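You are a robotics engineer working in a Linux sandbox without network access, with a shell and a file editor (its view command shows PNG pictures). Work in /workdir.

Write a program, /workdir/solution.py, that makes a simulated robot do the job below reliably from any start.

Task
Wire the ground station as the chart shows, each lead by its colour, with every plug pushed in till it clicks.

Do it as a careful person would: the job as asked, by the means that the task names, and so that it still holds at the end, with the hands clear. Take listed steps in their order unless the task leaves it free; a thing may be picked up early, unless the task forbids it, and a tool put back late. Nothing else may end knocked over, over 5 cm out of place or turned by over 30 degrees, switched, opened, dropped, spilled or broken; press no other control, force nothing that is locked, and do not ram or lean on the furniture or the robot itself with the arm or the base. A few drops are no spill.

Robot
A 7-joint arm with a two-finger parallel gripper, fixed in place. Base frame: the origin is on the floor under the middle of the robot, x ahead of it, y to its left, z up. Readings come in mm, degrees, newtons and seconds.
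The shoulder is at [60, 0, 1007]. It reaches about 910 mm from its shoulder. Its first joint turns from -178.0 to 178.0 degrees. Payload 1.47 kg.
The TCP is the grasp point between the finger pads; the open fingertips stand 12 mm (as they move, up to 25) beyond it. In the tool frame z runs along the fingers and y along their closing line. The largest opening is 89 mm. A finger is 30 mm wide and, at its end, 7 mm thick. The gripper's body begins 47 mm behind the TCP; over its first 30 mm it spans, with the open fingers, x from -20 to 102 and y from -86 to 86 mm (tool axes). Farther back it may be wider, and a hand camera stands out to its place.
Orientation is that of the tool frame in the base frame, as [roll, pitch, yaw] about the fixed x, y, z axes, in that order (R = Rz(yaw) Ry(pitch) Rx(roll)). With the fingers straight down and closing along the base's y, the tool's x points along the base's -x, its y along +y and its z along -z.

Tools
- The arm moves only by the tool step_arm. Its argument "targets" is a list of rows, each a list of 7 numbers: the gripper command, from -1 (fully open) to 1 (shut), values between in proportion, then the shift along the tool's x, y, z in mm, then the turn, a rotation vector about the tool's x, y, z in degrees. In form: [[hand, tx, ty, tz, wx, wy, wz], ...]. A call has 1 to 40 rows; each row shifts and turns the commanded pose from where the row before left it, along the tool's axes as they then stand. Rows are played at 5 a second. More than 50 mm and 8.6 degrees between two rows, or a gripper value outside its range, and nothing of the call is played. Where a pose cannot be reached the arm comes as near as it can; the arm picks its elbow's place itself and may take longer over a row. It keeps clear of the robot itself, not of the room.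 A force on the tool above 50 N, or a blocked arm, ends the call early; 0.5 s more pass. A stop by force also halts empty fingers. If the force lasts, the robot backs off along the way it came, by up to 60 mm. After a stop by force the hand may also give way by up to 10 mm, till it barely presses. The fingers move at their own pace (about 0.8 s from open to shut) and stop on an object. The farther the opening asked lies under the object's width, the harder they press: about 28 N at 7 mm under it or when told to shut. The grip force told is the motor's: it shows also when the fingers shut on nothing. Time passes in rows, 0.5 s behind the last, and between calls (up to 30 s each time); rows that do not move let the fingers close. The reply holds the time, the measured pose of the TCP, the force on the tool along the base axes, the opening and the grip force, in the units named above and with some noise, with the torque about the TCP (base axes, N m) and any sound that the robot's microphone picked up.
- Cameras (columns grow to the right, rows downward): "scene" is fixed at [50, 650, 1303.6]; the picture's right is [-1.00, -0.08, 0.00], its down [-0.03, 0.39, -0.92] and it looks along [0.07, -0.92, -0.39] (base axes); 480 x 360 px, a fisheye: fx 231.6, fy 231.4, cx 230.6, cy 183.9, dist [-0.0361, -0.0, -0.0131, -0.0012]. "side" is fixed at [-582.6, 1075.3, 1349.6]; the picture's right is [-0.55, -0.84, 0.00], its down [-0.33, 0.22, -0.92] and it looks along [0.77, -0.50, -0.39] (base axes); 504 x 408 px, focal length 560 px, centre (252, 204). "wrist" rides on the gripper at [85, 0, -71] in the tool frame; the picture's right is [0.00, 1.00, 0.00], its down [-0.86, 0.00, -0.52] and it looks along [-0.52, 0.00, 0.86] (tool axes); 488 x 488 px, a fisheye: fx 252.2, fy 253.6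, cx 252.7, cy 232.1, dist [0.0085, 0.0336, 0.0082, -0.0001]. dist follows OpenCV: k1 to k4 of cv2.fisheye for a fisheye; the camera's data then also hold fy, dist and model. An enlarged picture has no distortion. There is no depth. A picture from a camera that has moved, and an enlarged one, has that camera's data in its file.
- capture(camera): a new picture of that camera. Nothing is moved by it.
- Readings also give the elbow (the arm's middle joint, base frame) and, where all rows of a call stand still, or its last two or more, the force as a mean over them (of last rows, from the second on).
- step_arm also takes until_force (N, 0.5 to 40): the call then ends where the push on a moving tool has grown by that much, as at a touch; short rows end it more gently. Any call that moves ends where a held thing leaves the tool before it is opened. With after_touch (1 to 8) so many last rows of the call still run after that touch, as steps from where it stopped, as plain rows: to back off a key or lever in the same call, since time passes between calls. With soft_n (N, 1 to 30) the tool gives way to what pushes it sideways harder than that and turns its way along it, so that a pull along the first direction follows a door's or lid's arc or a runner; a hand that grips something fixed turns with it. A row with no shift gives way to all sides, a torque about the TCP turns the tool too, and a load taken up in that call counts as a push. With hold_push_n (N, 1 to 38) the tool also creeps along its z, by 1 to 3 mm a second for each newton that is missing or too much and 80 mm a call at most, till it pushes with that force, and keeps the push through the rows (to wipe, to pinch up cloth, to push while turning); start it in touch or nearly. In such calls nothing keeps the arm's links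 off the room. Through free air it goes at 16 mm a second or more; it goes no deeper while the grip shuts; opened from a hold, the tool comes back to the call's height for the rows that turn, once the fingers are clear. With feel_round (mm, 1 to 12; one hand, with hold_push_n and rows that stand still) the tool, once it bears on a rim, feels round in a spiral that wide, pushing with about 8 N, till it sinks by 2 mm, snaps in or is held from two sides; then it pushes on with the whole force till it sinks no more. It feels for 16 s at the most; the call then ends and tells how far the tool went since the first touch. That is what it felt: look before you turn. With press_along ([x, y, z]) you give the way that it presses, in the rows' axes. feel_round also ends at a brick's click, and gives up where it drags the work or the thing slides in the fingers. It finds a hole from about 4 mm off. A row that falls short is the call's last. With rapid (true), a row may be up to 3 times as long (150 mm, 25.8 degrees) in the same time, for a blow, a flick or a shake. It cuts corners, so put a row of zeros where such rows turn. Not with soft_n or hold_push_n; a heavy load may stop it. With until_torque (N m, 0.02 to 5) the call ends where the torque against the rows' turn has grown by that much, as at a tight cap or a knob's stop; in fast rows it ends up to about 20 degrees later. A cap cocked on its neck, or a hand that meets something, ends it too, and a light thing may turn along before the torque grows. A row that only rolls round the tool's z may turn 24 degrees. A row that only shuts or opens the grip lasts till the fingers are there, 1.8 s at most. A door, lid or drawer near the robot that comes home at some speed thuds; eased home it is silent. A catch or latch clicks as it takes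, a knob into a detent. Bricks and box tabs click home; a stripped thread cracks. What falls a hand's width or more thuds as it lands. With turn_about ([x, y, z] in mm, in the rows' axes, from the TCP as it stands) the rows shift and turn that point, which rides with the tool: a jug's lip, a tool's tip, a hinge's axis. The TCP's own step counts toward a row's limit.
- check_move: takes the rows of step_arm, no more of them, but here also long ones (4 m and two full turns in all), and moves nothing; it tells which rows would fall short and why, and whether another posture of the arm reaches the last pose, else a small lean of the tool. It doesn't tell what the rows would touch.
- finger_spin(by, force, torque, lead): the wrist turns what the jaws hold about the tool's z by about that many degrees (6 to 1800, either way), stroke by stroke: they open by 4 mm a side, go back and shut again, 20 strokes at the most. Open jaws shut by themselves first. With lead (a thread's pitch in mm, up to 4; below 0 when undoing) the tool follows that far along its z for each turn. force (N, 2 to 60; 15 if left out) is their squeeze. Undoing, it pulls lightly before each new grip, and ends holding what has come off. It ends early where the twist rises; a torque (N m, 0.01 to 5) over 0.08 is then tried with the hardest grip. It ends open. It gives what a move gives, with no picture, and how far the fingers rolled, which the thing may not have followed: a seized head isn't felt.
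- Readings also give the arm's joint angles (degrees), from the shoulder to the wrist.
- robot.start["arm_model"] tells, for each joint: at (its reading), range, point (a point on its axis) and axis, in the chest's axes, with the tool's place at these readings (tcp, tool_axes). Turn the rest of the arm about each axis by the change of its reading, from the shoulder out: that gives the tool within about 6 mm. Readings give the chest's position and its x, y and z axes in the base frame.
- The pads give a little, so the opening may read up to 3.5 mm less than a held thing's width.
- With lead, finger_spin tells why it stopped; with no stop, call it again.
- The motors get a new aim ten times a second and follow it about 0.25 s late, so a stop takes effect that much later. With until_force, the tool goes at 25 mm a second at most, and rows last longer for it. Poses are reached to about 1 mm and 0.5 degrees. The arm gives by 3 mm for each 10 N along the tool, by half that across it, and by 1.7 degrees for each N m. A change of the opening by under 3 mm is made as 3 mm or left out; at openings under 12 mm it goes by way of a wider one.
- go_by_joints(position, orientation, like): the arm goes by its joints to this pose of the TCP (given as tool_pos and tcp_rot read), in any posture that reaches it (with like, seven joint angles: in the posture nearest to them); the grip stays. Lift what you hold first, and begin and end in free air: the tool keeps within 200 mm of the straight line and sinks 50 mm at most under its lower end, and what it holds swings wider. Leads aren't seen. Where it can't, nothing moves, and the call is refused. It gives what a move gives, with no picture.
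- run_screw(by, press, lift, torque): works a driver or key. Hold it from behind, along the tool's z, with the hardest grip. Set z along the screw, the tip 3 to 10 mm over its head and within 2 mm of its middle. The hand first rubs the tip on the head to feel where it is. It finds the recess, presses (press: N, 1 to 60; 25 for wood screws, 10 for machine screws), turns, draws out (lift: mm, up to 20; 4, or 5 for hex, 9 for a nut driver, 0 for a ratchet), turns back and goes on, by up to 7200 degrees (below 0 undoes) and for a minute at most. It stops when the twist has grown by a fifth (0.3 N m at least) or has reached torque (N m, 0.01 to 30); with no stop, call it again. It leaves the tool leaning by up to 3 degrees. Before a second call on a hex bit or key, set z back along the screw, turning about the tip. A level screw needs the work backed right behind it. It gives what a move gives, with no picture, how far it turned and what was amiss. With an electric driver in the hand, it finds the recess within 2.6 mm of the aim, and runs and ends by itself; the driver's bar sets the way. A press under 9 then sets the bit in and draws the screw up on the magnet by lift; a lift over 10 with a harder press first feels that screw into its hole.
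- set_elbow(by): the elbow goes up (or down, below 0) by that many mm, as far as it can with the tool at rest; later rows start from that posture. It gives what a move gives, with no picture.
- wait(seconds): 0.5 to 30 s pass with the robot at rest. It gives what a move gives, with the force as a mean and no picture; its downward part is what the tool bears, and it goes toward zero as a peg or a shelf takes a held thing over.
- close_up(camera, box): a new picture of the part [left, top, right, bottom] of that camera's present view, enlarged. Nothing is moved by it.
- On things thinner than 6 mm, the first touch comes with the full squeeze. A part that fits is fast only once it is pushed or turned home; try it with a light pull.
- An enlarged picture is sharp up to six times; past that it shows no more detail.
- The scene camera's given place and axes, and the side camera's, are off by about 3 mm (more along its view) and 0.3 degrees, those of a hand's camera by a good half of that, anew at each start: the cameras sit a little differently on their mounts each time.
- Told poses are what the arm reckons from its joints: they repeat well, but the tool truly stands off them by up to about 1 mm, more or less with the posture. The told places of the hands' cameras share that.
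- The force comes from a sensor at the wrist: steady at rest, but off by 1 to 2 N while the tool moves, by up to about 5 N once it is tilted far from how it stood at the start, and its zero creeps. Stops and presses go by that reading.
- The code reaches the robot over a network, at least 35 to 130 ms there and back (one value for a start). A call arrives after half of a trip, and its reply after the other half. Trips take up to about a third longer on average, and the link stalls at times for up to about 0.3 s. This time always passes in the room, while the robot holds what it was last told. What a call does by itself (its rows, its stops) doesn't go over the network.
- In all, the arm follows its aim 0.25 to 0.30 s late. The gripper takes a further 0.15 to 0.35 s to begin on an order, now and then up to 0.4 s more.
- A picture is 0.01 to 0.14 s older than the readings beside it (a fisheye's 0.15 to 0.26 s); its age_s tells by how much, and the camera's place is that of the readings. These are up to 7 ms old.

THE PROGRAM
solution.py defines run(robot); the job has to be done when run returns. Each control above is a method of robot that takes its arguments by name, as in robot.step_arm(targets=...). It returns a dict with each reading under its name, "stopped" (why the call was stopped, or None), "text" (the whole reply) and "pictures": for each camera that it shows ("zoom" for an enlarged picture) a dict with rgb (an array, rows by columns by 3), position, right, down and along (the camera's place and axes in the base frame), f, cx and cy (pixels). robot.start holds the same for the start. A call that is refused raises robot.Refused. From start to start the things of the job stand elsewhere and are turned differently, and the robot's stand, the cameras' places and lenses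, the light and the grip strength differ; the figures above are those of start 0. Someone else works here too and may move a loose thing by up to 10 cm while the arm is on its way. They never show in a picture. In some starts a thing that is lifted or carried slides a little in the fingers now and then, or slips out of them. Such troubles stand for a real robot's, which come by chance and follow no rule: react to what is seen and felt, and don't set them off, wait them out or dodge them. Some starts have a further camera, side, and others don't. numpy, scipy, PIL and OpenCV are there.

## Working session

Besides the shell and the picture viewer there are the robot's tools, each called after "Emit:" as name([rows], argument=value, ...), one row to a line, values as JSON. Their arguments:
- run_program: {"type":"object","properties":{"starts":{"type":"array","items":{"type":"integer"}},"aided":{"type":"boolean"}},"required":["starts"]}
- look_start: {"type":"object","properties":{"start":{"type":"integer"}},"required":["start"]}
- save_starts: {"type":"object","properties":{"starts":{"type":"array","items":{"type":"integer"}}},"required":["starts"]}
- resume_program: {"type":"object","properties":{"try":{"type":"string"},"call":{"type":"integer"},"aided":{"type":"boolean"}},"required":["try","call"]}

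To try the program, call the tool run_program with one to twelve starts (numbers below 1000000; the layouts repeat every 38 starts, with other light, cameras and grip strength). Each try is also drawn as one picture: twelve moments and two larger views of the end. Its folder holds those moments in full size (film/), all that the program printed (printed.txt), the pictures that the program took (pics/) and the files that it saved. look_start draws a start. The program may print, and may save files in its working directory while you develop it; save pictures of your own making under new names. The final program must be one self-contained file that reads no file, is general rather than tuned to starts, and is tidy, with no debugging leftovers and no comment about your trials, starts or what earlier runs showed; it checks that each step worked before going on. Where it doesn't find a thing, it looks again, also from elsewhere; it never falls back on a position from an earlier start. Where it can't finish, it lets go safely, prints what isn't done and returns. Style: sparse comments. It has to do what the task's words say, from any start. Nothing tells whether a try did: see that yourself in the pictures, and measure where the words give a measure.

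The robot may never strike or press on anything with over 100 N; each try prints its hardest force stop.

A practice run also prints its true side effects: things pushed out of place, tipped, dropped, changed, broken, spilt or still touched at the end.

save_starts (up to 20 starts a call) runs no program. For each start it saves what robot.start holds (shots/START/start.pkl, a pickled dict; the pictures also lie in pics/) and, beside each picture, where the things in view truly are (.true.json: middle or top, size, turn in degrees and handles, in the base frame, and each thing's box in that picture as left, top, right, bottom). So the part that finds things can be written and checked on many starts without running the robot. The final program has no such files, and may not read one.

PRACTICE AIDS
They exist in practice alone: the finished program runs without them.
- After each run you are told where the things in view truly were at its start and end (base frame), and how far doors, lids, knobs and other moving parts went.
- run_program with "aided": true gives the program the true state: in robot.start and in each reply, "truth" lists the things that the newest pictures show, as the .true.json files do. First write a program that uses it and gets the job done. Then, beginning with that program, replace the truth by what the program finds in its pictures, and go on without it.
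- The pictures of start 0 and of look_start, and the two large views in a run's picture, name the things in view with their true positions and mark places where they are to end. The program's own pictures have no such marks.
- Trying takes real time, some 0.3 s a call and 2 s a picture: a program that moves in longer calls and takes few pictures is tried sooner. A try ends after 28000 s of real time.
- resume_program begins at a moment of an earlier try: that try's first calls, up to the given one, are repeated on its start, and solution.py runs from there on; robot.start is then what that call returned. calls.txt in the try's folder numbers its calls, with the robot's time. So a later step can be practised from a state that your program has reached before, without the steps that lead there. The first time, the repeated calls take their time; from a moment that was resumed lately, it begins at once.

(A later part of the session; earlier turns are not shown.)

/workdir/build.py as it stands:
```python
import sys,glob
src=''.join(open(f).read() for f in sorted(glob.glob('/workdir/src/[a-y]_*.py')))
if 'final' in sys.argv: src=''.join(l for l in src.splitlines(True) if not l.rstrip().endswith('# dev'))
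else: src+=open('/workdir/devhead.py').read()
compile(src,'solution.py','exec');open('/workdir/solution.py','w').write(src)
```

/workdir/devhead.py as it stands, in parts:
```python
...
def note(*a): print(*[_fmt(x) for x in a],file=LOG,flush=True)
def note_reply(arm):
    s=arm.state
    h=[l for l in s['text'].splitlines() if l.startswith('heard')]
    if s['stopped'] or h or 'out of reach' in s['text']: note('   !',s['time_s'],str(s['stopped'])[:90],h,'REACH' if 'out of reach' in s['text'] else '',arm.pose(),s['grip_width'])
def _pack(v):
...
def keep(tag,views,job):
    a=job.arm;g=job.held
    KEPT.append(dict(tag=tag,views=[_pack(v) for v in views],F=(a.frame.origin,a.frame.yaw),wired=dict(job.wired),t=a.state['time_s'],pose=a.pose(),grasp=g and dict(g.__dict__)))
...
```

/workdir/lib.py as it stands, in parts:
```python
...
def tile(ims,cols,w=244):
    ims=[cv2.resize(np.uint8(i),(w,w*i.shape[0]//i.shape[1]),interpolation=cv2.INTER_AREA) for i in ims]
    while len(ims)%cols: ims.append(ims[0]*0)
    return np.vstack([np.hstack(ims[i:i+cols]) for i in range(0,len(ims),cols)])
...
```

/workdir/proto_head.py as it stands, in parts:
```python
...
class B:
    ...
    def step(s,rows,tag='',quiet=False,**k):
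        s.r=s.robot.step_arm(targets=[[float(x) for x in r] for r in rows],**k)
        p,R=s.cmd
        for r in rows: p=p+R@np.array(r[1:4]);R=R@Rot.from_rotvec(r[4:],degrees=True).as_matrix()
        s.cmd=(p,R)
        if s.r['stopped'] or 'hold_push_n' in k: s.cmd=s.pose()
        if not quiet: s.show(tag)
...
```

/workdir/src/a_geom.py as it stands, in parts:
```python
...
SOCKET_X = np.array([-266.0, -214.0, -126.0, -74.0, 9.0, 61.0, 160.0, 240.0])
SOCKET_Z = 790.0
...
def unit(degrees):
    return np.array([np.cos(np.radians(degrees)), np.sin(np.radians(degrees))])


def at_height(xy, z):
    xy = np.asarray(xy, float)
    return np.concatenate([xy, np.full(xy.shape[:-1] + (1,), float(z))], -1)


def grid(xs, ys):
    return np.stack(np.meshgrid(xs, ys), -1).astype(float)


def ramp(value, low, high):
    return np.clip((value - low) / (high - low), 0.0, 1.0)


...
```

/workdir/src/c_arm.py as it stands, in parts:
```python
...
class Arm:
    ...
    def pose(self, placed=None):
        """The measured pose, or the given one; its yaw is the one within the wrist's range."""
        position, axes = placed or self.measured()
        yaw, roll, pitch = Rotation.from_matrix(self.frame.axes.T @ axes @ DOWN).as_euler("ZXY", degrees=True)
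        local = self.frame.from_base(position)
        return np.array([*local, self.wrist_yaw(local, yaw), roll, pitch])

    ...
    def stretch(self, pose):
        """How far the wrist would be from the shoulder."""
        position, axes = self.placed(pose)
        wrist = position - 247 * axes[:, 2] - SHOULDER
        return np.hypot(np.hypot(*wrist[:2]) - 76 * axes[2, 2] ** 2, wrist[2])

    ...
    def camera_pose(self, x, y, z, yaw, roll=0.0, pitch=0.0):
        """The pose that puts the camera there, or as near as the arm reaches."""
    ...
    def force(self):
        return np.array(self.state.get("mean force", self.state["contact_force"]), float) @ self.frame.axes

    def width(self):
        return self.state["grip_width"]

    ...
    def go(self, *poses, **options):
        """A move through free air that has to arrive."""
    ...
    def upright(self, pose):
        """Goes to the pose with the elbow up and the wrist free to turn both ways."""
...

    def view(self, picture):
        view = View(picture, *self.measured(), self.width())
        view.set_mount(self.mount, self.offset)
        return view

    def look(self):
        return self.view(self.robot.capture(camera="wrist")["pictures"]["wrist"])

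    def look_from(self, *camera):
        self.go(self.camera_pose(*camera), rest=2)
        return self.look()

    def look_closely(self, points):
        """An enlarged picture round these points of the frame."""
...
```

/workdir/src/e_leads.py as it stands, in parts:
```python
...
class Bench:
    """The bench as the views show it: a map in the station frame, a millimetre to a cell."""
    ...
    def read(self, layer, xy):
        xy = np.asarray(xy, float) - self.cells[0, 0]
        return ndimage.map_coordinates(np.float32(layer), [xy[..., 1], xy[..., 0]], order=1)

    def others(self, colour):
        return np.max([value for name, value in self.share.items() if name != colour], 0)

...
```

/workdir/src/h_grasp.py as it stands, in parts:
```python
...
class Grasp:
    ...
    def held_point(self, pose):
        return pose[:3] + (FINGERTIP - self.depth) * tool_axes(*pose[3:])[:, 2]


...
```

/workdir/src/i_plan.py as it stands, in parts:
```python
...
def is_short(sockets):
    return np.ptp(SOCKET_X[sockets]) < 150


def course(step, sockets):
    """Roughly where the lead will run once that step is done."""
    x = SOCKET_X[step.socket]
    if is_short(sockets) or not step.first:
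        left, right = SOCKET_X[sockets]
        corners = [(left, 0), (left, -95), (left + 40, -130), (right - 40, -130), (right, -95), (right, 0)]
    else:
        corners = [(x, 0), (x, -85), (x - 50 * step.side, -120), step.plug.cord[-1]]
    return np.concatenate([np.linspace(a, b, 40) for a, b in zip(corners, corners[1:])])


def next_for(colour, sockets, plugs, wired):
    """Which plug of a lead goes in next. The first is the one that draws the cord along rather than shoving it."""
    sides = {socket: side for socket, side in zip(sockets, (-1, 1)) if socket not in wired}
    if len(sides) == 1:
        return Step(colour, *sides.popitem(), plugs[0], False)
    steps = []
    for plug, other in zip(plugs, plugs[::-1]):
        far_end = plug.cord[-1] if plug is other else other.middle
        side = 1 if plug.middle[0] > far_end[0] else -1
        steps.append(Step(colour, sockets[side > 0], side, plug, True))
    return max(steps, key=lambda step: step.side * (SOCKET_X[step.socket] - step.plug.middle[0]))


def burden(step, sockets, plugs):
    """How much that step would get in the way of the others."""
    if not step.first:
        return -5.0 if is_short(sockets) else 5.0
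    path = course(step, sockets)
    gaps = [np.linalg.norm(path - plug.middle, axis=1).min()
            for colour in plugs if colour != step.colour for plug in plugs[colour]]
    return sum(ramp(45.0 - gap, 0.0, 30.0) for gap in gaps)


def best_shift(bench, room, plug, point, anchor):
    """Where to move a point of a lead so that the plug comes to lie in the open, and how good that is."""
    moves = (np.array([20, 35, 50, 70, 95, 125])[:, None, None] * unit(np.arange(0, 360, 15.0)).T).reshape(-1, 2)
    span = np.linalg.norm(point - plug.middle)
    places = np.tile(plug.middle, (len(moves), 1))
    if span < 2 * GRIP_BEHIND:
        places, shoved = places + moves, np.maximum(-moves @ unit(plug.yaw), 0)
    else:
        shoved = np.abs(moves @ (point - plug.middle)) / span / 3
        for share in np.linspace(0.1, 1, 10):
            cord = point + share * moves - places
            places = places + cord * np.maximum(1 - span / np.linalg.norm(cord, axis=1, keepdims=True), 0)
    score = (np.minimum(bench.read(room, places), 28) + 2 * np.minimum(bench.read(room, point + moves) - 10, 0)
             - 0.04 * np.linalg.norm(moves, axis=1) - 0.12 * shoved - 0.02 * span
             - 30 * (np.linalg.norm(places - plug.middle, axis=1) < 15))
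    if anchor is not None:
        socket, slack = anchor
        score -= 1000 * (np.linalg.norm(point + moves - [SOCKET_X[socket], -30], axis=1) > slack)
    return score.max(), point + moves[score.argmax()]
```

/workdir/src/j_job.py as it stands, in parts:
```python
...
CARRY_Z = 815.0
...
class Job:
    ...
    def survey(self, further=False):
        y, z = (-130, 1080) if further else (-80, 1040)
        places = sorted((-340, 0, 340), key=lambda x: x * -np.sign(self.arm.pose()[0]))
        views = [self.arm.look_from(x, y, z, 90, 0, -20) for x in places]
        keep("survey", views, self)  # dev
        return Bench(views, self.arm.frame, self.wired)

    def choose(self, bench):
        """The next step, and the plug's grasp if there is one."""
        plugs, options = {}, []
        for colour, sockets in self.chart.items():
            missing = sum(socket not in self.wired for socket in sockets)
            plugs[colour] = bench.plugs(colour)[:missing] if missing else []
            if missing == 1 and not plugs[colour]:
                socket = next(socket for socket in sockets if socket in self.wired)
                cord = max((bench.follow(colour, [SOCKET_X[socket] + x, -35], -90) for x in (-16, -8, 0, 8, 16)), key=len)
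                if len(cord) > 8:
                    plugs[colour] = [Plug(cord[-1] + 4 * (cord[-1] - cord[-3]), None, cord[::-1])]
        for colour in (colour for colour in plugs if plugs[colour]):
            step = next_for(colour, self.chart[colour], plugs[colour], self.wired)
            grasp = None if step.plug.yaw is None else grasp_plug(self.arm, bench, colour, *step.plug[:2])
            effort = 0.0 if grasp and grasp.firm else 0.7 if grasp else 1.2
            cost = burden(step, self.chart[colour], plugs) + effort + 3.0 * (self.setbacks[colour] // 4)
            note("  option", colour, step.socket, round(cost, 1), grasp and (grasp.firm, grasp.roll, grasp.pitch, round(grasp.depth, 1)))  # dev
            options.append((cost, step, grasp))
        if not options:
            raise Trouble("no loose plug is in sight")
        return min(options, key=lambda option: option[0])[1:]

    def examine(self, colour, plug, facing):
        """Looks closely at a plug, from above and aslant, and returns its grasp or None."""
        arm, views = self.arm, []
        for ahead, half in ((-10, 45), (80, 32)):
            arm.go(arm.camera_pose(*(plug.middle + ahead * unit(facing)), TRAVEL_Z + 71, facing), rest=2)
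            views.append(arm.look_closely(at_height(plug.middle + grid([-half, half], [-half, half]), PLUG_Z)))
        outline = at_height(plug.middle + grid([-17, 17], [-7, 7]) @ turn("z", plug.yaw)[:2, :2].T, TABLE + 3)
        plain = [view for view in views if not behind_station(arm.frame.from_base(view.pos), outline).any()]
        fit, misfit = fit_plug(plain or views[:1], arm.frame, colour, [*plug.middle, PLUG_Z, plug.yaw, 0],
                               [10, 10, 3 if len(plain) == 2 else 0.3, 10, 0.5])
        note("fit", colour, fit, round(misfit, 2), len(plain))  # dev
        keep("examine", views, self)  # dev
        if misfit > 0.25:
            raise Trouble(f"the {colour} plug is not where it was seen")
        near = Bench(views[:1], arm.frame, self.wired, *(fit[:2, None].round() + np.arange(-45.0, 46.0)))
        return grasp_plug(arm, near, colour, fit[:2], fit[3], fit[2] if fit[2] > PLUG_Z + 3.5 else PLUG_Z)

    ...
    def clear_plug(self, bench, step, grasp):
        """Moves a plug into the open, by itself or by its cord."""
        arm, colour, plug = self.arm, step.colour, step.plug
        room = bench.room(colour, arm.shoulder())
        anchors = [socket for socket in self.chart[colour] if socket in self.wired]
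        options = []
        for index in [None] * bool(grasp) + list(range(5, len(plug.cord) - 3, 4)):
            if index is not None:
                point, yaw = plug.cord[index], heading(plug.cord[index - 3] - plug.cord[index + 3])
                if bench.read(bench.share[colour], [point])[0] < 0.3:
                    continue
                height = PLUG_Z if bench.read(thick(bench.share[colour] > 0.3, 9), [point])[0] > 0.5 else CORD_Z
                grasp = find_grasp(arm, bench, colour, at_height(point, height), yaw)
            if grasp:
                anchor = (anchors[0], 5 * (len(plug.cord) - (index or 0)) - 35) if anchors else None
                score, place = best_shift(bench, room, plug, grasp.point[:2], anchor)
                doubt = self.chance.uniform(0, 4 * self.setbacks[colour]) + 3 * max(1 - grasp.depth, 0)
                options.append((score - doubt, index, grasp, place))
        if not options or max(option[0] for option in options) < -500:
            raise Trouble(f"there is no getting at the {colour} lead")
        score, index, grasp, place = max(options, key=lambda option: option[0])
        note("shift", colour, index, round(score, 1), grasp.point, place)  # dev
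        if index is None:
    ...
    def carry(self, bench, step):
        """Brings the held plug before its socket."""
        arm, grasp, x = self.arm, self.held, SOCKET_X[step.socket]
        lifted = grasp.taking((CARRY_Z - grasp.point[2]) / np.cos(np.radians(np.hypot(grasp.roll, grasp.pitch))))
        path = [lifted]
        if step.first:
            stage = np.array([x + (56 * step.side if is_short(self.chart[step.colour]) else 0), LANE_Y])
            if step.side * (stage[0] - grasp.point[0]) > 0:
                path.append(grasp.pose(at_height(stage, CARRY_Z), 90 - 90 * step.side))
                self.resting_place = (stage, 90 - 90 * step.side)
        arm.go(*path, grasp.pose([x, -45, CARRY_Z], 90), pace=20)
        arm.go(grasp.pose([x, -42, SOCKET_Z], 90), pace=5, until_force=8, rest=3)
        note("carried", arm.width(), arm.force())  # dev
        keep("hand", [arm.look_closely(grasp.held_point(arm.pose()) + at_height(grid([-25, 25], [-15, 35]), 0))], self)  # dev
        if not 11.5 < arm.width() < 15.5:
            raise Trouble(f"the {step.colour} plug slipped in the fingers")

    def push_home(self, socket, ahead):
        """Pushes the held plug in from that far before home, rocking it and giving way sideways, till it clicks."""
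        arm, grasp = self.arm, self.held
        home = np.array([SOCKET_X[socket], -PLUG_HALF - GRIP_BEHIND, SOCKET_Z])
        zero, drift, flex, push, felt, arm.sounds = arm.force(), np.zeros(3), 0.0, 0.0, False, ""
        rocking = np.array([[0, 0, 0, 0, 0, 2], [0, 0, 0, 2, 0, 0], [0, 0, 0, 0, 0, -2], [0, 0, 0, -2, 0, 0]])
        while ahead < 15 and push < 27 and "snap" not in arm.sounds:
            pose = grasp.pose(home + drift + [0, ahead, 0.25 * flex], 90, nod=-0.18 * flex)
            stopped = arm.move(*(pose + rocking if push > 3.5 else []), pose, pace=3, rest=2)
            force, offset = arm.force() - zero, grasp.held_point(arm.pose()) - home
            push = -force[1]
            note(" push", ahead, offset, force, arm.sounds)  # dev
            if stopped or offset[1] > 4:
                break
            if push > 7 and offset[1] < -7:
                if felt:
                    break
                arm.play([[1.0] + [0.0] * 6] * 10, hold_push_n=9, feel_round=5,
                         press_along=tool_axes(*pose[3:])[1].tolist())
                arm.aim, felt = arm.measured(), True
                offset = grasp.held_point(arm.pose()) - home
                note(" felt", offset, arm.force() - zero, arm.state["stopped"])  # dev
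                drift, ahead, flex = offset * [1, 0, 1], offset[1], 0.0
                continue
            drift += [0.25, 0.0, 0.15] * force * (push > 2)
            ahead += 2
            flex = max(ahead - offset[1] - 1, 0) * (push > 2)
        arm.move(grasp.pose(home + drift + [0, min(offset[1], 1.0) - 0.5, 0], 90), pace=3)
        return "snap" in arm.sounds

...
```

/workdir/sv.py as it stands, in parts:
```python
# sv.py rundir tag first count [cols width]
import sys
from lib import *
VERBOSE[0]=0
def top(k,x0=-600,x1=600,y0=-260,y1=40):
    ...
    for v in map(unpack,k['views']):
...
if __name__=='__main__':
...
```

View /workdir/pics/sv.png

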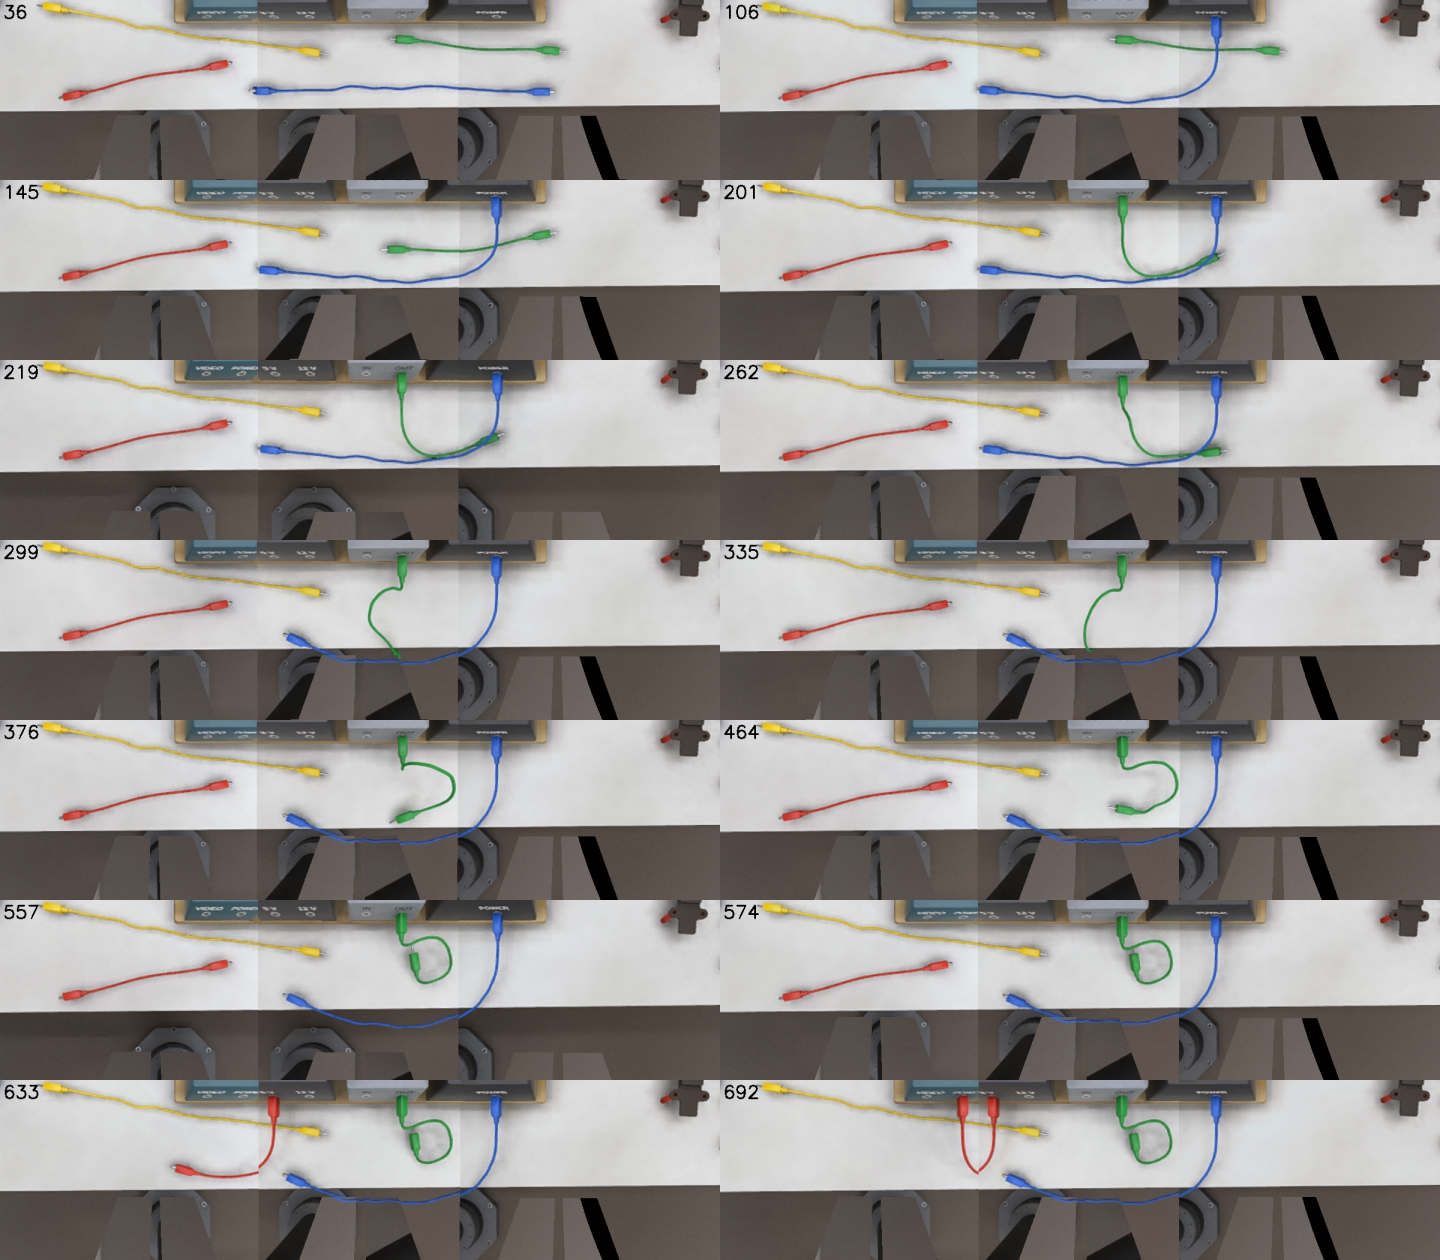

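```bash
cd /workdir && ls runs/014_start43; grep -n -i "reach" runs/014_start43/calls.txt | head -3 | cut -c1-500; grep -e '^step' -e inspect -e TROUBLE -e '^shift' -e felt -e 'left the' runs/014_start37/log.txt | cut -c1-150; awk '/^ push/{l=l" "$2":"$4"/"$7} /snap/&&/^ push/{print l;l=""}' runs/014_start37/log.txt | tr -d ',' | sed 's/^\( [^ ]*\)\{4\}//' | cut -c1-200; grep '^rings' runs/014_start37/log.txt | tail -8 | cut -c1-150
```

```text
calls.txt
film
film.png
frame.json
kept.pkl
log.txt
pics
printed.txt
solution.py
step green 5 35.2 [-27.0, 16.2, -33.3, 106.3, 32.8, 55.4, -82.0]
 felt [0.0, -5.9, 1.6] [0.1, -8.0, 0.4] stopped in row 10: it sank and bears again, or is held from two sides; the commanded pose is now the measured 
step green 6 108.8 [-3.2, -41.3, 46.7, 152.8, 26.6, 42.9, 16.8]
step blue 3 167.8 [-5.3, -42.0, 48.4, 152.2, 28.3, 43.9, 15.5]
step red 2 225.9 [-15.5, 20.0, -46.9, 105.5, 39.1, 58.3, -86.0]
step red 1 282.7 [-7.7, 23.8, -57.0, 105.1, 44.7, 61.2, -88.9]
step yellow 4 345.5 [61.2, -34.7, -107.0, 107.2, -20.8, 51.6, -46.5]
step yellow 0 405.3 [5.1, -36.2, 38.4, 153.0, 15.8, 40.8, 24.8]
step blue 7 465.3 [65.6, -28.7, -113.8, 107.5, -12.0, 49.8, -52.3]
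   ! 483.8 stopped in row 6: the held thing left the tool; the commanded pose is now the measured one []  [285.4, -117.8, 836.3, 21.7, -0.2, -0.1] 0.0
TROUBLE the arm stopped on its way (stopped in row 6: the held thing left the tool; the commanded pose is now the measured one)
step blue 7 495.8 [32.6, -28.8, 11.3, 153.2, -10.2, 39.8, 44.8]
 felt [-0.4, -6.6, 0.5] [0.2, -7.8, 0.6] stopped in row 10: it sank and bears again, or is held from two sides; the commanded pose is now the measured
inspect 0 [0.2, -1.1, -0.0, 0.4, 0.0] 0.09
inspect 1 [-0.8, -0.8, 0.0, -0.6, -0.0] 0.05
inspect 2 [-0.3, -1.7, 0.0, 0.7, -0.0] 0.04
inspect 3 [0.1, -2.3, 0.0, 1.7, -0.0] 0.05
inspect 4 [-0.6, -1.3, 0.0, -0.2, 0.0] 0.12
inspect 5 [-0.5, -2.0, 0.0, 0.7, -0.0] 0.04
inspect 6 [-0.9, -0.7, 0.0, -0.2, -0.0] 0.05
inspect 7 [-0.5, -2.0, 0.0, -0.0, -0.0] 0.04
 -7:-9.1/-4.2 -5:-7.6/-5.8 -3:-7.2/-8.4 -5.94:-6.2/0.4 -3.94:-6.2/-5.0 -1.94:-6.0/-7.0 0.06:-5.8/-11.9 2.06:-4.1/-10.9 4.06:-3.1/-11.9 6.06:-1.5/-13.2
 -7:-8.3/-4.8 -5:-6.9/-4.7 -3:-6.2/-8.0 -1:-5.7/-10.4 1:-5.3/-11.8 3:-4.8/-13.3 5:-2.9/-14.8 7:-0.9/-14.2
 -7:-8.2/-1.4 -5:-7.3/-5.6 -3:-5.3/-5.2 -1:-3.9/-5.5 1:-2.8/-8.4 3:-1.4/-9.4 5:-0.0/-10.2
 -7:-9.8/-5.1 -5:-7.2/-4.4 -3:-6.2/-6.7 -1:-5.2/-8.5 1:-4.0/-7.2 3:-1.7/-8.4
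 -7:-8.6/-3.8 -5:-8.1/-5.4 -3:-7.2/-6.5 -1:-6.0/-8.8 1:-5.3/-9.5 3:-4.8/-12.3 5:-4.4/-14.4 7:-3.5/-15.3 9:-1.3/-14.6 11:0.2/-16.4
 -7:-9.1/-3.7 -5:-6.6/-3.9 -3:-5.8/-4.8 -1:-5.2/-7.9 1:-4.7/-9.8 3:-4.3/-13.1 5:-2.6/-12.7 7:-0.3/-12.0
 -7:-9.5/-6.8 -5:-6.7/-4.4 -3:-6.0/-8.1 -1:-5.4/-8.8 1:-5.0/-11.8 3:-4.6/-14.6 5:-4.1/-17.4 7:-2.4/-16.2 9:-0.6/-17.4
 -7:-9.6/-5.2 -5:-7.8/-5.8 -3:-7.2/-7.6 -6.58:-6.8/0.1 -4.58:-6.7/-3.9 -2.58:-6.6/-6.8 -0.58:-6.3/-9.0 1.42:-5.9/-11.8 3.42:-3.5/-9.9
rings [[6, 0.0]] [0.0, -0.3, -0.0, -0.0]
rings [[2, 0.1], [3, 0.0]] [0.4, 0.1, -0.0, 0.0]
rings [[1, 0.1], [2, 0.0]] [-0.5, -0.0, -0.0, -0.0]
rings [[0, 0.1], [1, 0.1]] [0.0, 0.3, 0.0, -0.1]
rings [[4, 0.0]] [0.2, -0.4, 0.0, 0.0]
rings [[0, 0.0]] [-0.5, 0.8, -0.0, 0.0]
rings [[7, 0.0]] [0.7, -0.8, 0.0, 0.0]
rings [[7, 0.0]] [-0.2, -0.1, -0.0, -0.0]
```

```bash
cd /workdir && python3 sv.py 014_start37 hand 0:9 9 200 && cp pics/sv.png pics/a.png && python3 sv.py 014_start43 hand 0:9 9 200 && cp pics/sv.png pics/b.png && python3 sv.py 014_start37 inspect 0:8 9 200 && python3 -c "
import cv2,numpy as np
cv2.imwrite('pics/sv.png',np.vstack([cv2.imread('pics/'+n+'.png') for n in ('a','b','sv')]))"
```

```text
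(no output)
```

View /workdir/pics/sv.png

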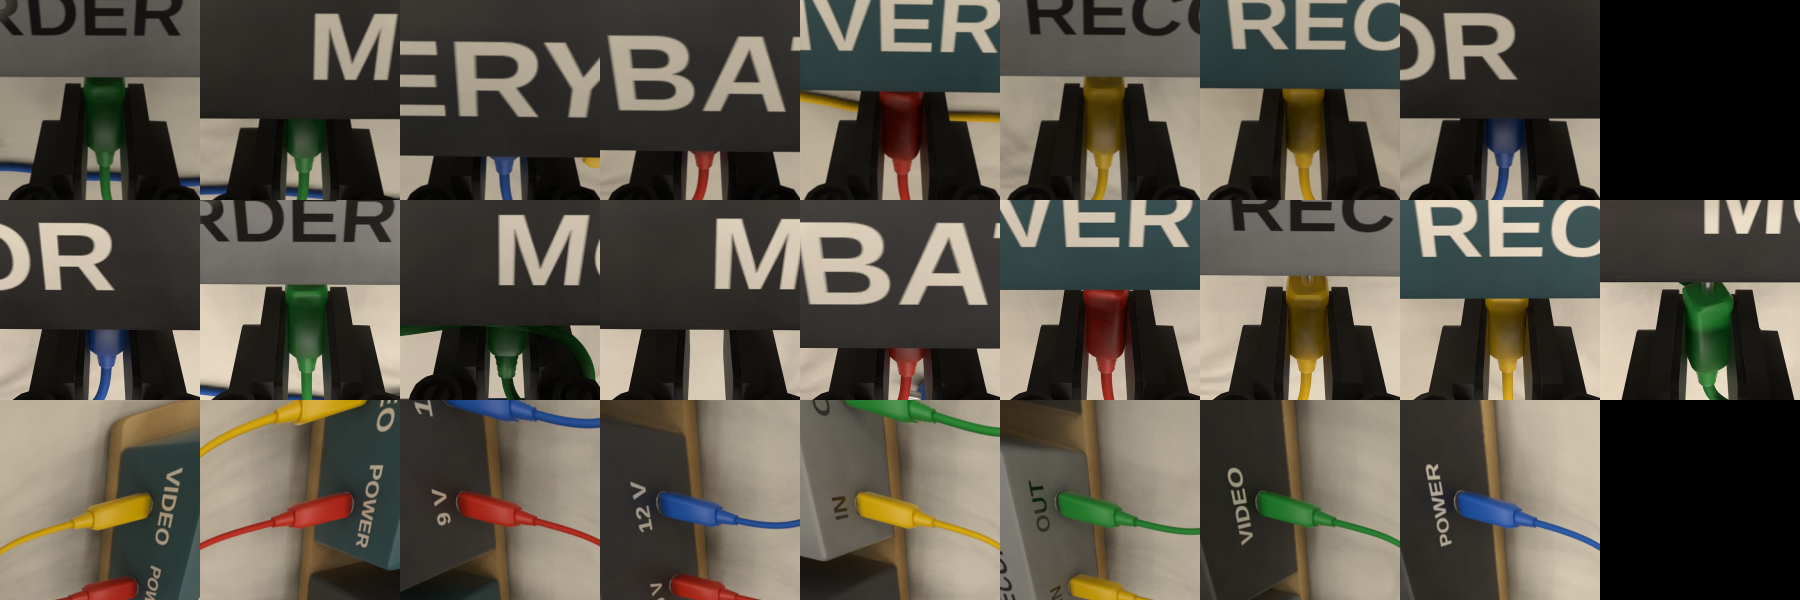

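```bash
cd /workdir && python3 - <<'E'
s=open('src/i_plan.py').read()
s=s.replace('''    """Which plug of a lead goes in next. The first is the one that draws the cord along rather than shoving it."""''','''    """Which plug of a lead goes in next: rather the inner one, and rather one that draws the cord than shoves it."""''')
s=s.replace('''    return max(steps, key=lambda step: step.side * (SOCKET_X[step.socket] - step.plug.middle[0]))''','''    return max(steps, key=lambda step: step.side * (SOCKET_X[step.socket] - step.plug.middle[0])
               - abs(SOCKET_X[step.socket]))''')
s=s.replace('''    """How much that step would get in the way of the others."""
    if not step.first:
        return -5.0 if is_short(sockets) else 5.0
''','''    """How much that step would get in the way. A lead is finished once begun, and short ones arch over the rest."""
    if not step.first:
        return -6.0
''')
s=s.replace('''    return sum(ramp(45.0 - gap, 0.0, 30.0) for gap in gaps)''','''    return sum(ramp(45.0 - gap, 0.0, 30.0) for gap in gaps) - 4.0 * is_short(sockets)''')
s=s.replace("if is_short(sockets) or not step.first:","if is_short(sockets):")
s=s[:s.index('def best_shift')]+'''def best_shift(bench, room, plug, point, anchor):
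    """Where to move a point of a lead so that the plug comes to lie in the open, and how good that is.

    Near the fingers the lead moves with them; farther off it trails."""
    moves = (np.array([20, 35, 50, 70, 95, 125])[:, None, None] * unit(np.arange(0, 360, 15.0)).T).reshape(-1, 2)
    span = np.linalg.norm(point - plug.middle)
    places = np.tile(plug.middle, (len(moves), 1))
    for share in np.linspace(0.1, 1, 10):
        cord = point + share * moves - places
        places = places + cord * np.maximum(1 - span / np.linalg.norm(cord, axis=1, keepdims=True), 0)
    places += (plug.middle + moves - places) * (1 - ramp(span, 50, 130))
    rest = plug.cord[-1] - point
    shoved = np.maximum(moves @ rest, 0) / (np.linalg.norm(rest) + 10)
    score = (np.minimum(bench.read(room, places), 28) + 2 * np.minimum(bench.read(room, point + moves) - 8, 0)
             - 0.04 * np.linalg.norm(moves, axis=1) - 0.12 * shoved - 0.02 * span
             - 30 * (np.linalg.norm(places - plug.middle, axis=1) < 15))
    if anchor is not None:
        socket, length = anchor
        distance = np.linalg.norm(point + moves - [SOCKET_X[socket], -40], axis=1)
        score -= 1000 * ((distance > length - 15) | (distance < 0.5 * length))
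    return score.max(), point + moves[score.argmax()]
'''
open('src/i_plan.py','w').write(s)

s=open('src/j_job.py').read()
s=s.replace('''        y, z = (-130, 1080) if further else (-80, 1040)
        places = sorted((-340, 0, 340), key=lambda x: x * -np.sign(self.arm.pose()[0]))
        views = [self.arm.look_from(x, y, z, 90, 0, -20) for x in places]
        keep("survey", views, self)  # dev
        return Bench(views, self.arm.frame, self.wired)
''','''        arm, views = self.arm, []
        y, z = (-120, 1100) if further else (-80, 1040)
        for x in sorted((-340, 0, 340), key=lambda x: x * -np.sign(arm.pose()[0])):
            poses = [arm.camera_pose(x, y, z, 90, 0, pitch) for pitch in (-20, -10, 0)]
            arm.go(next((pose for pose in poses if arm.stretch(pose) > 290), poses[-1]), rest=2)
            views.append(arm.look())
        arm.untwist()
        keep("survey", views, self)  # dev
        return Bench(views, arm.frame, self.wired)
''')
s=s.replace('''        options = []
        for index in [None] * bool(grasp) + list(range(5, len(plug.cord) - 3, 4)):
''','''        options = []
        for index in [None] * bool(grasp) + list(range(4, len(plug.cord) - (24 if anchors else 3), 3)):
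''')
s=s.replace("(anchors[0], 5 * (len(plug.cord) - (index or 0)) - 35)","(anchors[0], 5 * (len(plug.cord) - (index or -3)) - 25)")
s=s.replace('''        arm.go(*path, grasp.pose([x, -45, CARRY_Z], 90), pace=20)
        arm.go(grasp.pose([x, -42, SOCKET_Z], 90), pace=5, until_force=8, rest=3)
        note("carried", arm.width(), arm.force())  # dev
        keep("hand", [arm.look_closely(grasp.held_point(arm.pose()) + at_height(grid([-25, 25], [-15, 35]), 0))], self)  # dev
''','''        arm.go(*path, grasp.pose([x, -56, CARRY_Z], 90), pace=20, rest=2)
        keep("hand", [arm.look_closely(grasp.held_point(arm.pose()) + at_height(grid([-25, 25], [-15, 35]), 0))], self)  # dev
        arm.go(grasp.pose([x, -42, SOCKET_Z], 90), pace=5, until_force=8, rest=3)
        note("carried", arm.width(), arm.force())  # dev
''')
s=s.replace("while ahead < 15 and push < 27","while ahead < 20 and push < 26")
s=s.replace('''            if push > 7 and offset[1] < -7:
                if felt:
                    break
''','''            if felt and push > 12 and offset[1] < -8:
                break
            if not felt and push > 7 and offset[1] < 0.28 * push - 10.5:
''')
s=s.replace("3.0 * (self.setbacks[colour] // 4)","4.0 * (self.setbacks[colour] // 5)")
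open('src/j_job.py','w').write(s)

s=open('src/c_arm.py').read()
s=s.replace('''    def view(self, picture):''','''    def untwist(self):
        """Brings the elbow back up where it has drifted aside."""
        if abs(self.state["joint angles"][2]) > 20:
            self.upright(self.pose(self.aim))

    def view(self, picture):''')
open('src/c_arm.py','w').write(s)
s=open('devhead.py').read()
s=s.replace("'REACH' if 'out of reach' in s['text'] else ''","[l for l in s['text'].splitlines() if 'out of reach' in l]+[s['joint angles']] if 'out of reach' in s['text'] else ''")
open('devhead.py','w').write(s)
E
cat > lg.py <<'E'
import sys,glob,re
for d in sorted(glob.glob('runs/'+sys.argv[1]+'*')):
    out=[];last=None
    for l in open(d+'/log.txt'):
        w=l.split()
        if l.startswith('step'): out.append(f'| {w[1][0].upper()}{w[2]}@{float(w[3]):.0f}')
        elif l.startswith('shift'): out.append('shift'+(':plug' if w[2]=='None' else ':'+w[2]))
        elif l.startswith('took'):
            v=[float(x) for x in re.findall(r'-?\d+\.?\d*',l)]
            out.append(f'({v[0]:.0f},{v[1]:.0f}'+(f' r{v[4]:.0f}' if v[4] else '')+(f' p{v[5]:.0f}' if v[5] else '')+(f' d{v[6]}' if v[6]!=4.8 else '')+')')
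        elif l.startswith(' felt'): out.append('felt'+re.search(r'\[.*?\]',l).group(0).replace(' ',''))
        elif l.startswith(' push') and 'snap' in l: out.append('snap%d'%max(last,-float(w[6].strip(','))))
        elif l.startswith(' push'): last=-float(w[6].strip(','))
        elif l.startswith('TROUBLE'): out.append('!!'+('SLIP' if 'left the tool' in l else l[8:70].strip()))
        elif 'thud' in l or 'pop' in l: out.append('THUD' if 'thud' in l else 'POP')
        elif l.startswith('NOTE'): out.append(l[5:].strip())
        elif l.startswith('end'): out.append(f'end {l.count(":")} {w[-1]}')
    print(d[5:],' '.join(out))
E
python3 build.py
```

```text
(no output)
```

Emit:
run_program(starts=[43,38,55,56,28,21])

```text
start 43: the program ran to its end; ended at 792 s after 428 calls; force stops 0; side effects: none; picture: runs/015_start43/film.png
truly, at the start (base frame, mm): red lead middle [360.0, -209.0, 754.0]; red plug middle [426.0, -106.0, 756.0], turned -34.0 degrees; red plug middle [289.0, -309.0, 756.0], turned 146.0 degrees; yellow lead middle [370.0, -308.0, 753.0]; yellow plug middle [552.0, -185.0, 756.0], turned -55.0 degrees; yellow plug middle [191.0, -436.0, 756.0], turned 125.0 degrees; green lead middle [1.0, -634.0, 754.0]; green plug middle [98.0, -556.0, 756.0], turned -50.0 degrees; green plug middle [-92.0, -717.0, 756.0], turned 130.0 degrees; blue lead middle [42.0, -496.0, 753.0]; blue plug middle [206.0, -332.0, 756.0], turned -46.0 degrees; blue plug middle [-127.0, -656.0, 756.0], turned 134.0 degrees
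truly, at the end (base frame, mm): red lead middle [233.0, -347.0, 784.0]; red plug middle [310.0, -364.0, 790.0], turned -136.0 degrees; red plug middle [247.0, -426.0, 790.0], turned -135.0 degrees; yellow lead middle [188.0, -361.0, 770.0]; yellow plug middle [350.0, -330.0, 790.0], turned -135.0 degrees; yellow plug middle [153.0, -523.0, 790.0], turned -136.0 degrees; green lead middle [33.0, -545.0, 785.0]; green plug middle [115.0, -559.0, 790.0], turned -135.0 degrees; green plug middle [45.0, -628.0, 790.0], turned -136.0 degrees; blue lead middle [37.0, -511.0, 768.0]; blue plug middle [211.0, -463.0, 790.0], turned -134.0 degrees; blue plug middle [-13.0, -683.0, 790.0], turned -136.0 degrees; ground station middle [267.0, -625.0, 848.0], turned -136.0 degrees; top plate middle [-183.0, -928.0, 767.0], turned -139.0 degrees
truly, parts that move: yellow mailer right inner wall turns from 90 (shut) to 0 (open) degrees: -0 at the start, -0 to -0 on the way, -0 at the end
there is no getting at the green lead
there is no getting at the green lead
the arm stopped on its way (stopped in row 7: the held thing left the tool; the commanded pose is now the measured one)
All eight plugs have clicked home.

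start 38: the program ran to its end; ended at 624 s after 339 calls; force stops 0; side effects: none; picture: runs/015_start38/film.png
truly, at the start (base frame, mm): red lead middle [167.0, 548.0, 754.0]; red plug middle [86.0, 639.0, 756.0], turned 40.0 degrees; red plug middle [244.0, 453.0, 756.0], turned -140.0 degrees; yellow lead middle [321.0, 479.0, 753.0]; yellow plug middle [178.0, 646.0, 756.0], turned 41.0 degrees; yellow plug middle [467.0, 316.0, 756.0], turned -139.0 degrees; green lead middle [622.0, 164.0, 755.0]; green plug middle [563.0, 273.0, 757.0], turned 28.0 degrees; green plug middle [698.0, 65.0, 757.0], turned -140.0 degrees; blue lead middle [563.0, 227.0, 753.0]; blue plug middle [376.0, 365.0, 756.0], turned 53.0 degrees; blue plug middle [746.0, 85.0, 756.0], turned -127.0 degrees
truly, at the end (base frame, mm): red lead middle [299.0, 436.0, 784.0]; red plug middle [316.0, 514.0, 790.0], turned -45.0 degrees; red plug middle [378.0, 451.0, 790.0], turned -44.0 degrees; yellow lead middle [313.0, 392.0, 769.0]; yellow plug middle [280.0, 552.0, 790.0], turned -44.0 degrees; yellow plug middle [476.0, 359.0, 790.0], turned -45.0 degrees; green lead middle [500.0, 239.0, 785.0]; green plug middle [513.0, 322.0, 790.0], turned -44.0 degrees; green plug middle [582.0, 251.0, 790.0], turned -45.0 degrees; blue lead middle [464.0, 241.0, 768.0]; blue plug middle [415.0, 414.0, 789.0], turned -43.0 degrees; blue plug middle [638.0, 195.0, 790.0], turned -46.0 degrees; ground station middle [577.0, 473.0, 848.0], turned -45.0 degrees; top plate middle [892.0, -6.0, 767.0], turned -49.0 degrees
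truly, parts that move: yellow mailer right inner wall turns from 90 (shut) to 0 (open) degrees: -0 at the start, -0 to -0 on the way, -0 at the end; yellow mailer right wall top turns from 90 (shut) to 0 (open) degrees: -0 at the start, -0 to -0 on the way, -0 at the end
All eight plugs have clicked home.

start 55: the program ran to its end; ended at 622 s after 332 calls; force stops 1, the hardest at 50 N; side effects: blue lead a on the floor; blue lead b on the floor; picture: runs/015_start55/film.png
truly, at the start (base frame, mm): red lead middle [249.0, 505.0, 754.0]; red plug middle [158.0, 586.0, 756.0], turned 47.0 degrees; red plug middle [336.0, 419.0, 756.0], turned -133.0 degrees; yellow lead middle [354.0, 378.0, 753.0]; yellow plug middle [199.0, 534.0, 756.0], turned 45.0 degrees; yellow plug middle [512.0, 226.0, 756.0], turned -135.0 degrees; green lead middle [642.0, 159.0, 754.0]; green plug middle [564.0, 256.0, 756.0], turned 40.0 degrees; green plug middle [725.0, 66.0, 756.0], turned -140.0 degrees; blue lead middle [629.0, 205.0, 753.0]; blue plug middle [460.0, 365.0, 756.0], turned 46.0 degrees; blue plug middle [793.0, 41.0, 756.0], turned -134.0 degrees
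truly, at the end (base frame, mm): red lead middle [369.0, 376.0, 784.0]; red plug middle [385.0, 454.0, 790.0], turned -45.0 degrees; red plug middle [448.0, 392.0, 790.0], turned -44.0 degrees; yellow lead middle [384.0, 330.0, 770.0]; yellow plug middle [349.0, 491.0, 790.0], turned -44.0 degrees; yellow plug middle [545.0, 299.0, 790.0], turned -45.0 degrees; green lead middle [571.0, 180.0, 785.0]; green plug middle [583.0, 262.0, 790.0], turned -44.0 degrees; green plug middle [653.0, 192.0, 790.0], turned -45.0 degrees; blue lead middle [546.0, -3.0, 5.0]; blue plug middle [480.0, -188.0, 8.0], turned -39.0 degrees; blue plug middle [427.0, 133.0, 8.0], turned -108.0 degrees; ground station middle [647.0, 414.0, 848.0], turned -45.0 degrees
truly, parts that move: yellow mailer right inner wall turns from 90 (shut) to 0 (open) degrees: -0 at the start, -0 to -0 on the way, -0 at the end
the fingers shut on 0 mm instead of the blue lead
the fingers shut on 0 mm instead of the blue lead
the arm stopped on its way (out of reach)
the arm stopped on its way (out of reach)
the arm stopped on its way (out of reach)
the arm stopped on its way (out of reach)
the arm stopped on its way (out of reach)
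the arm stopped on its way (out of reach)
the arm stopped on its way (out of reach)
the arm stopped on its way (out of reach)
the arm stopped on its way (out of reach)
the arm stopped on its way (out of reach)
the arm stopped on its way (out of reach)
the arm stopped on its way (out of reach)
the arm stopped on its way (out of reach)
the arm stopped on its way (out of reach)
the arm stopped on its way (out of reach)
the arm stopped on its way (out of reach)
the arm stopped on its way (out of reach)
the arm stopped on its way (out of reach)
Not done: no plug has clicked into sockets [4, 8]

start 56: the program ran to its end; ended at 690 s after 377 calls; force stops 0; side effects: none; picture: runs/015_start56/film.png
truly, at the start (base frame, mm): red lead middle [153.0, 429.0, 754.0]; red plug middle [104.0, 541.0, 756.0], turned 24.0 degrees; red plug middle [188.0, 312.0, 756.0], turned -165.0 degrees; yellow lead middle [314.0, 245.0, 754.0]; yellow plug middle [176.0, 408.0, 756.0], turned -154.0 degrees; yellow plug middle [503.0, 145.0, 756.0], turned 75.0 degrees; green lead middle [638.0, -28.0, 754.0]; green plug middle [542.0, 51.0, 756.0], turned 52.0 degrees; green plug middle [738.0, -103.0, 756.0], turned -128.0 degrees; blue lead middle [553.0, -13.0, 753.0]; blue plug middle [371.0, 130.0, 756.0], turned 57.0 degrees; blue plug middle [722.0, -172.0, 756.0], turned -133.0 degrees; ground station middle [595.0, 275.0, 848.0], turned -48.0 degrees
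truly, at the end (base frame, mm): red lead middle [316.0, 255.0, 784.0]; red plug middle [337.0, 331.0, 790.0], turned -49.0 degrees; red plug middle [396.0, 265.0, 790.0], turned -48.0 degrees; yellow lead middle [329.0, 209.0, 771.0]; yellow plug middle [304.0, 371.0, 790.0], turned 132.0 degrees; yellow plug middle [488.0, 167.0, 790.0], turned 131.0 degrees; green lead middle [508.0, 43.0, 784.0]; green plug middle [522.0, 127.0, 790.0], turned -47.0 degrees; green plug middle [588.0, 54.0, 790.0], turned -49.0 degrees; blue lead middle [466.0, 56.0, 768.0]; blue plug middle [430.0, 226.0, 790.0], turned -47.0 degrees; blue plug middle [639.0, -7.0, 790.0], turned -50.0 degrees; ground station middle [595.0, 275.0, 848.0], turned -48.0 degrees; top plate middle [857.0, -182.0, 767.0], turned -49.0 degrees; motor arm middle [865.0, -350.0, 767.0], turned 139.0 degrees
truly, parts that move: yellow mailer right inner wall turns from 90 (shut) to 0 (open) degrees: -0 at the start, -0 to -0 on the way, -0 at the end
the arm stopped on its way (stopped in row 5: the held thing left the tool; the commanded pose is now the measured one)
the arm stopped on its way (stopped in row 6: the force on the tool changed by as much as was asked; the commanded pose now lies on the row's line, as far along as the tool got)
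All eight plugs have clicked home.

start 28: the program ran to its end; ended at 838 s after 444 calls; force stops 0; side effects: none; picture: runs/015_start28/film.png
truly, at the start (base frame, mm): red lead middle [219.0, 302.0, 754.0]; red plug middle [140.0, 396.0, 756.0], turned 39.0 degrees; red plug middle [294.0, 206.0, 756.0], turned -141.0 degrees; yellow lead middle [358.0, 219.0, 753.0]; yellow plug middle [229.0, 397.0, 756.0], turned 37.0 degrees; yellow plug middle [492.0, 45.0, 756.0], turned -143.0 degrees; green lead middle [699.0, -28.0, 754.0]; green plug middle [584.0, 18.0, 756.0], turned 70.0 degrees; green plug middle [817.0, -69.0, 756.0], turned -110.0 degrees; blue lead middle [475.0, 102.0, 753.0]; blue plug middle [330.0, 284.0, 756.0], turned 38.0 degrees; blue plug middle [615.0, -83.0, 756.0], turned -142.0 degrees; ground station middle [553.0, 314.0, 848.0], turned -45.0 degrees; wiring chart middle [697.0, 550.0, 883.0], turned -44.0 degrees
truly, at the end (base frame, mm): red lead middle [275.0, 278.0, 789.0]; red plug middle [291.0, 355.0, 790.0], turned -46.0 degrees; red plug middle [354.0, 293.0, 790.0], turned -44.0 degrees; yellow lead middle [359.0, 220.0, 753.0]; yellow plug middle [228.0, 397.0, 757.0], turned 37.0 degrees; yellow plug middle [492.0, 45.0, 757.0], turned -143.0 degrees; green lead middle [475.0, 80.0, 784.0]; green plug middle [488.0, 163.0, 790.0], turned -45.0 degrees; green plug middle [557.0, 92.0, 790.0], turned -45.0 degrees; blue lead middle [440.0, 84.0, 769.0]; blue plug middle [391.0, 257.0, 790.0], turned -45.0 degrees; blue plug middle [613.0, 34.0, 790.0], turned -45.0 degrees; top plate middle [892.0, -218.0, 767.0], turned -49.0 degrees
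truly, parts that move: yellow mailer right inner wall turns from 90 (shut) to 0 (open) degrees: -0 at the start, -0 to -0 on the way, -0 at the end; yellow mailer right wall top turns from 90 (shut) to 0 (open) degrees: -0 at the start, -0 to -0 on the way, -0 at the end
solution.py:816: RuntimeWarning: divide by zero encountered in divide
  places = places + cord * np.maximum(1 - span / np.linalg.norm(cord, axis=1, keepdims=True), 0)
no loose plug is in sight
no loose plug is in sight
no loose plug is in sight
no loose plug is in sight
no loose plug is in sight
no loose plug is in sight
no loose plug is in sight
no loose plug is in sight
no loose plug is in sight
no loose plug is in sight
no loose plug is in sight
no loose plug is in sight
no loose plug is in sight
no loose plug is in sight
no loose plug is in sight
no loose plug is in sight
no loose plug is in sight
no loose plug is in sight
Not done: no plug has clicked into sockets [1, 5]

start 21: the program ran to its end; ended at 581 s after 328 calls; force stops 0; side effects: none; picture: runs/015_start21/film.png
truly, at the start (base frame, mm): red lead middle [270.0, 447.0, 754.0]; red plug middle [168.0, 515.0, 756.0], turned 55.0 degrees; red plug middle [368.0, 374.0, 756.0], turned -125.0 degrees; yellow lead middle [423.0, 338.0, 753.0]; yellow plug middle [274.0, 500.0, 756.0], turned 43.0 degrees; yellow plug middle [575.0, 180.0, 756.0], turned -137.0 degrees; green lead middle [647.0, 150.0, 754.0]; green plug middle [565.0, 243.0, 756.0], turned 43.0 degrees; green plug middle [734.0, 60.0, 756.0], turned -137.0 degrees; blue lead middle [678.0, 73.0, 753.0]; blue plug middle [481.0, 197.0, 756.0], turned 57.0 degrees; blue plug middle [872.0, -55.0, 756.0], turned -123.0 degrees; ground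 station middle [676.0, 405.0, 848.0], turned -49.0 degrees
truly, at the end (base frame, mm): red lead middle [396.0, 391.0, 784.0]; red plug middle [419.0, 467.0, 790.0], turned -50.0 degrees; red plug middle [476.0, 399.0, 790.0], turned -49.0 degrees; yellow lead middle [449.0, 342.0, 770.0]; yellow plug middle [386.0, 507.0, 790.0], turned -49.0 degrees; yellow plug middle [566.0, 299.0, 790.0], turned -49.0 degrees; green lead middle [577.0, 204.0, 781.0]; green plug middle [599.0, 259.0, 790.0], turned -50.0 degrees; green plug middle [663.0, 184.0, 790.0], turned -51.0 degrees; blue lead middle [544.0, 182.0, 768.0]; blue plug middle [509.0, 359.0, 789.0], turned -48.0 degrees; blue plug middle [713.0, 122.0, 790.0], turned -51.0 degrees; ground station middle [676.0, 405.0, 848.0], turned -49.0 degrees; top plate middle [963.0, -76.0, 767.0], turned -49.0 degrees
truly, parts that move: yellow mailer right inner wall turns from 90 (shut) to 0 (open) degrees: -0 at the start, -0 to -0 on the way, -0 at the end
All eight plugs have clicked home.
```

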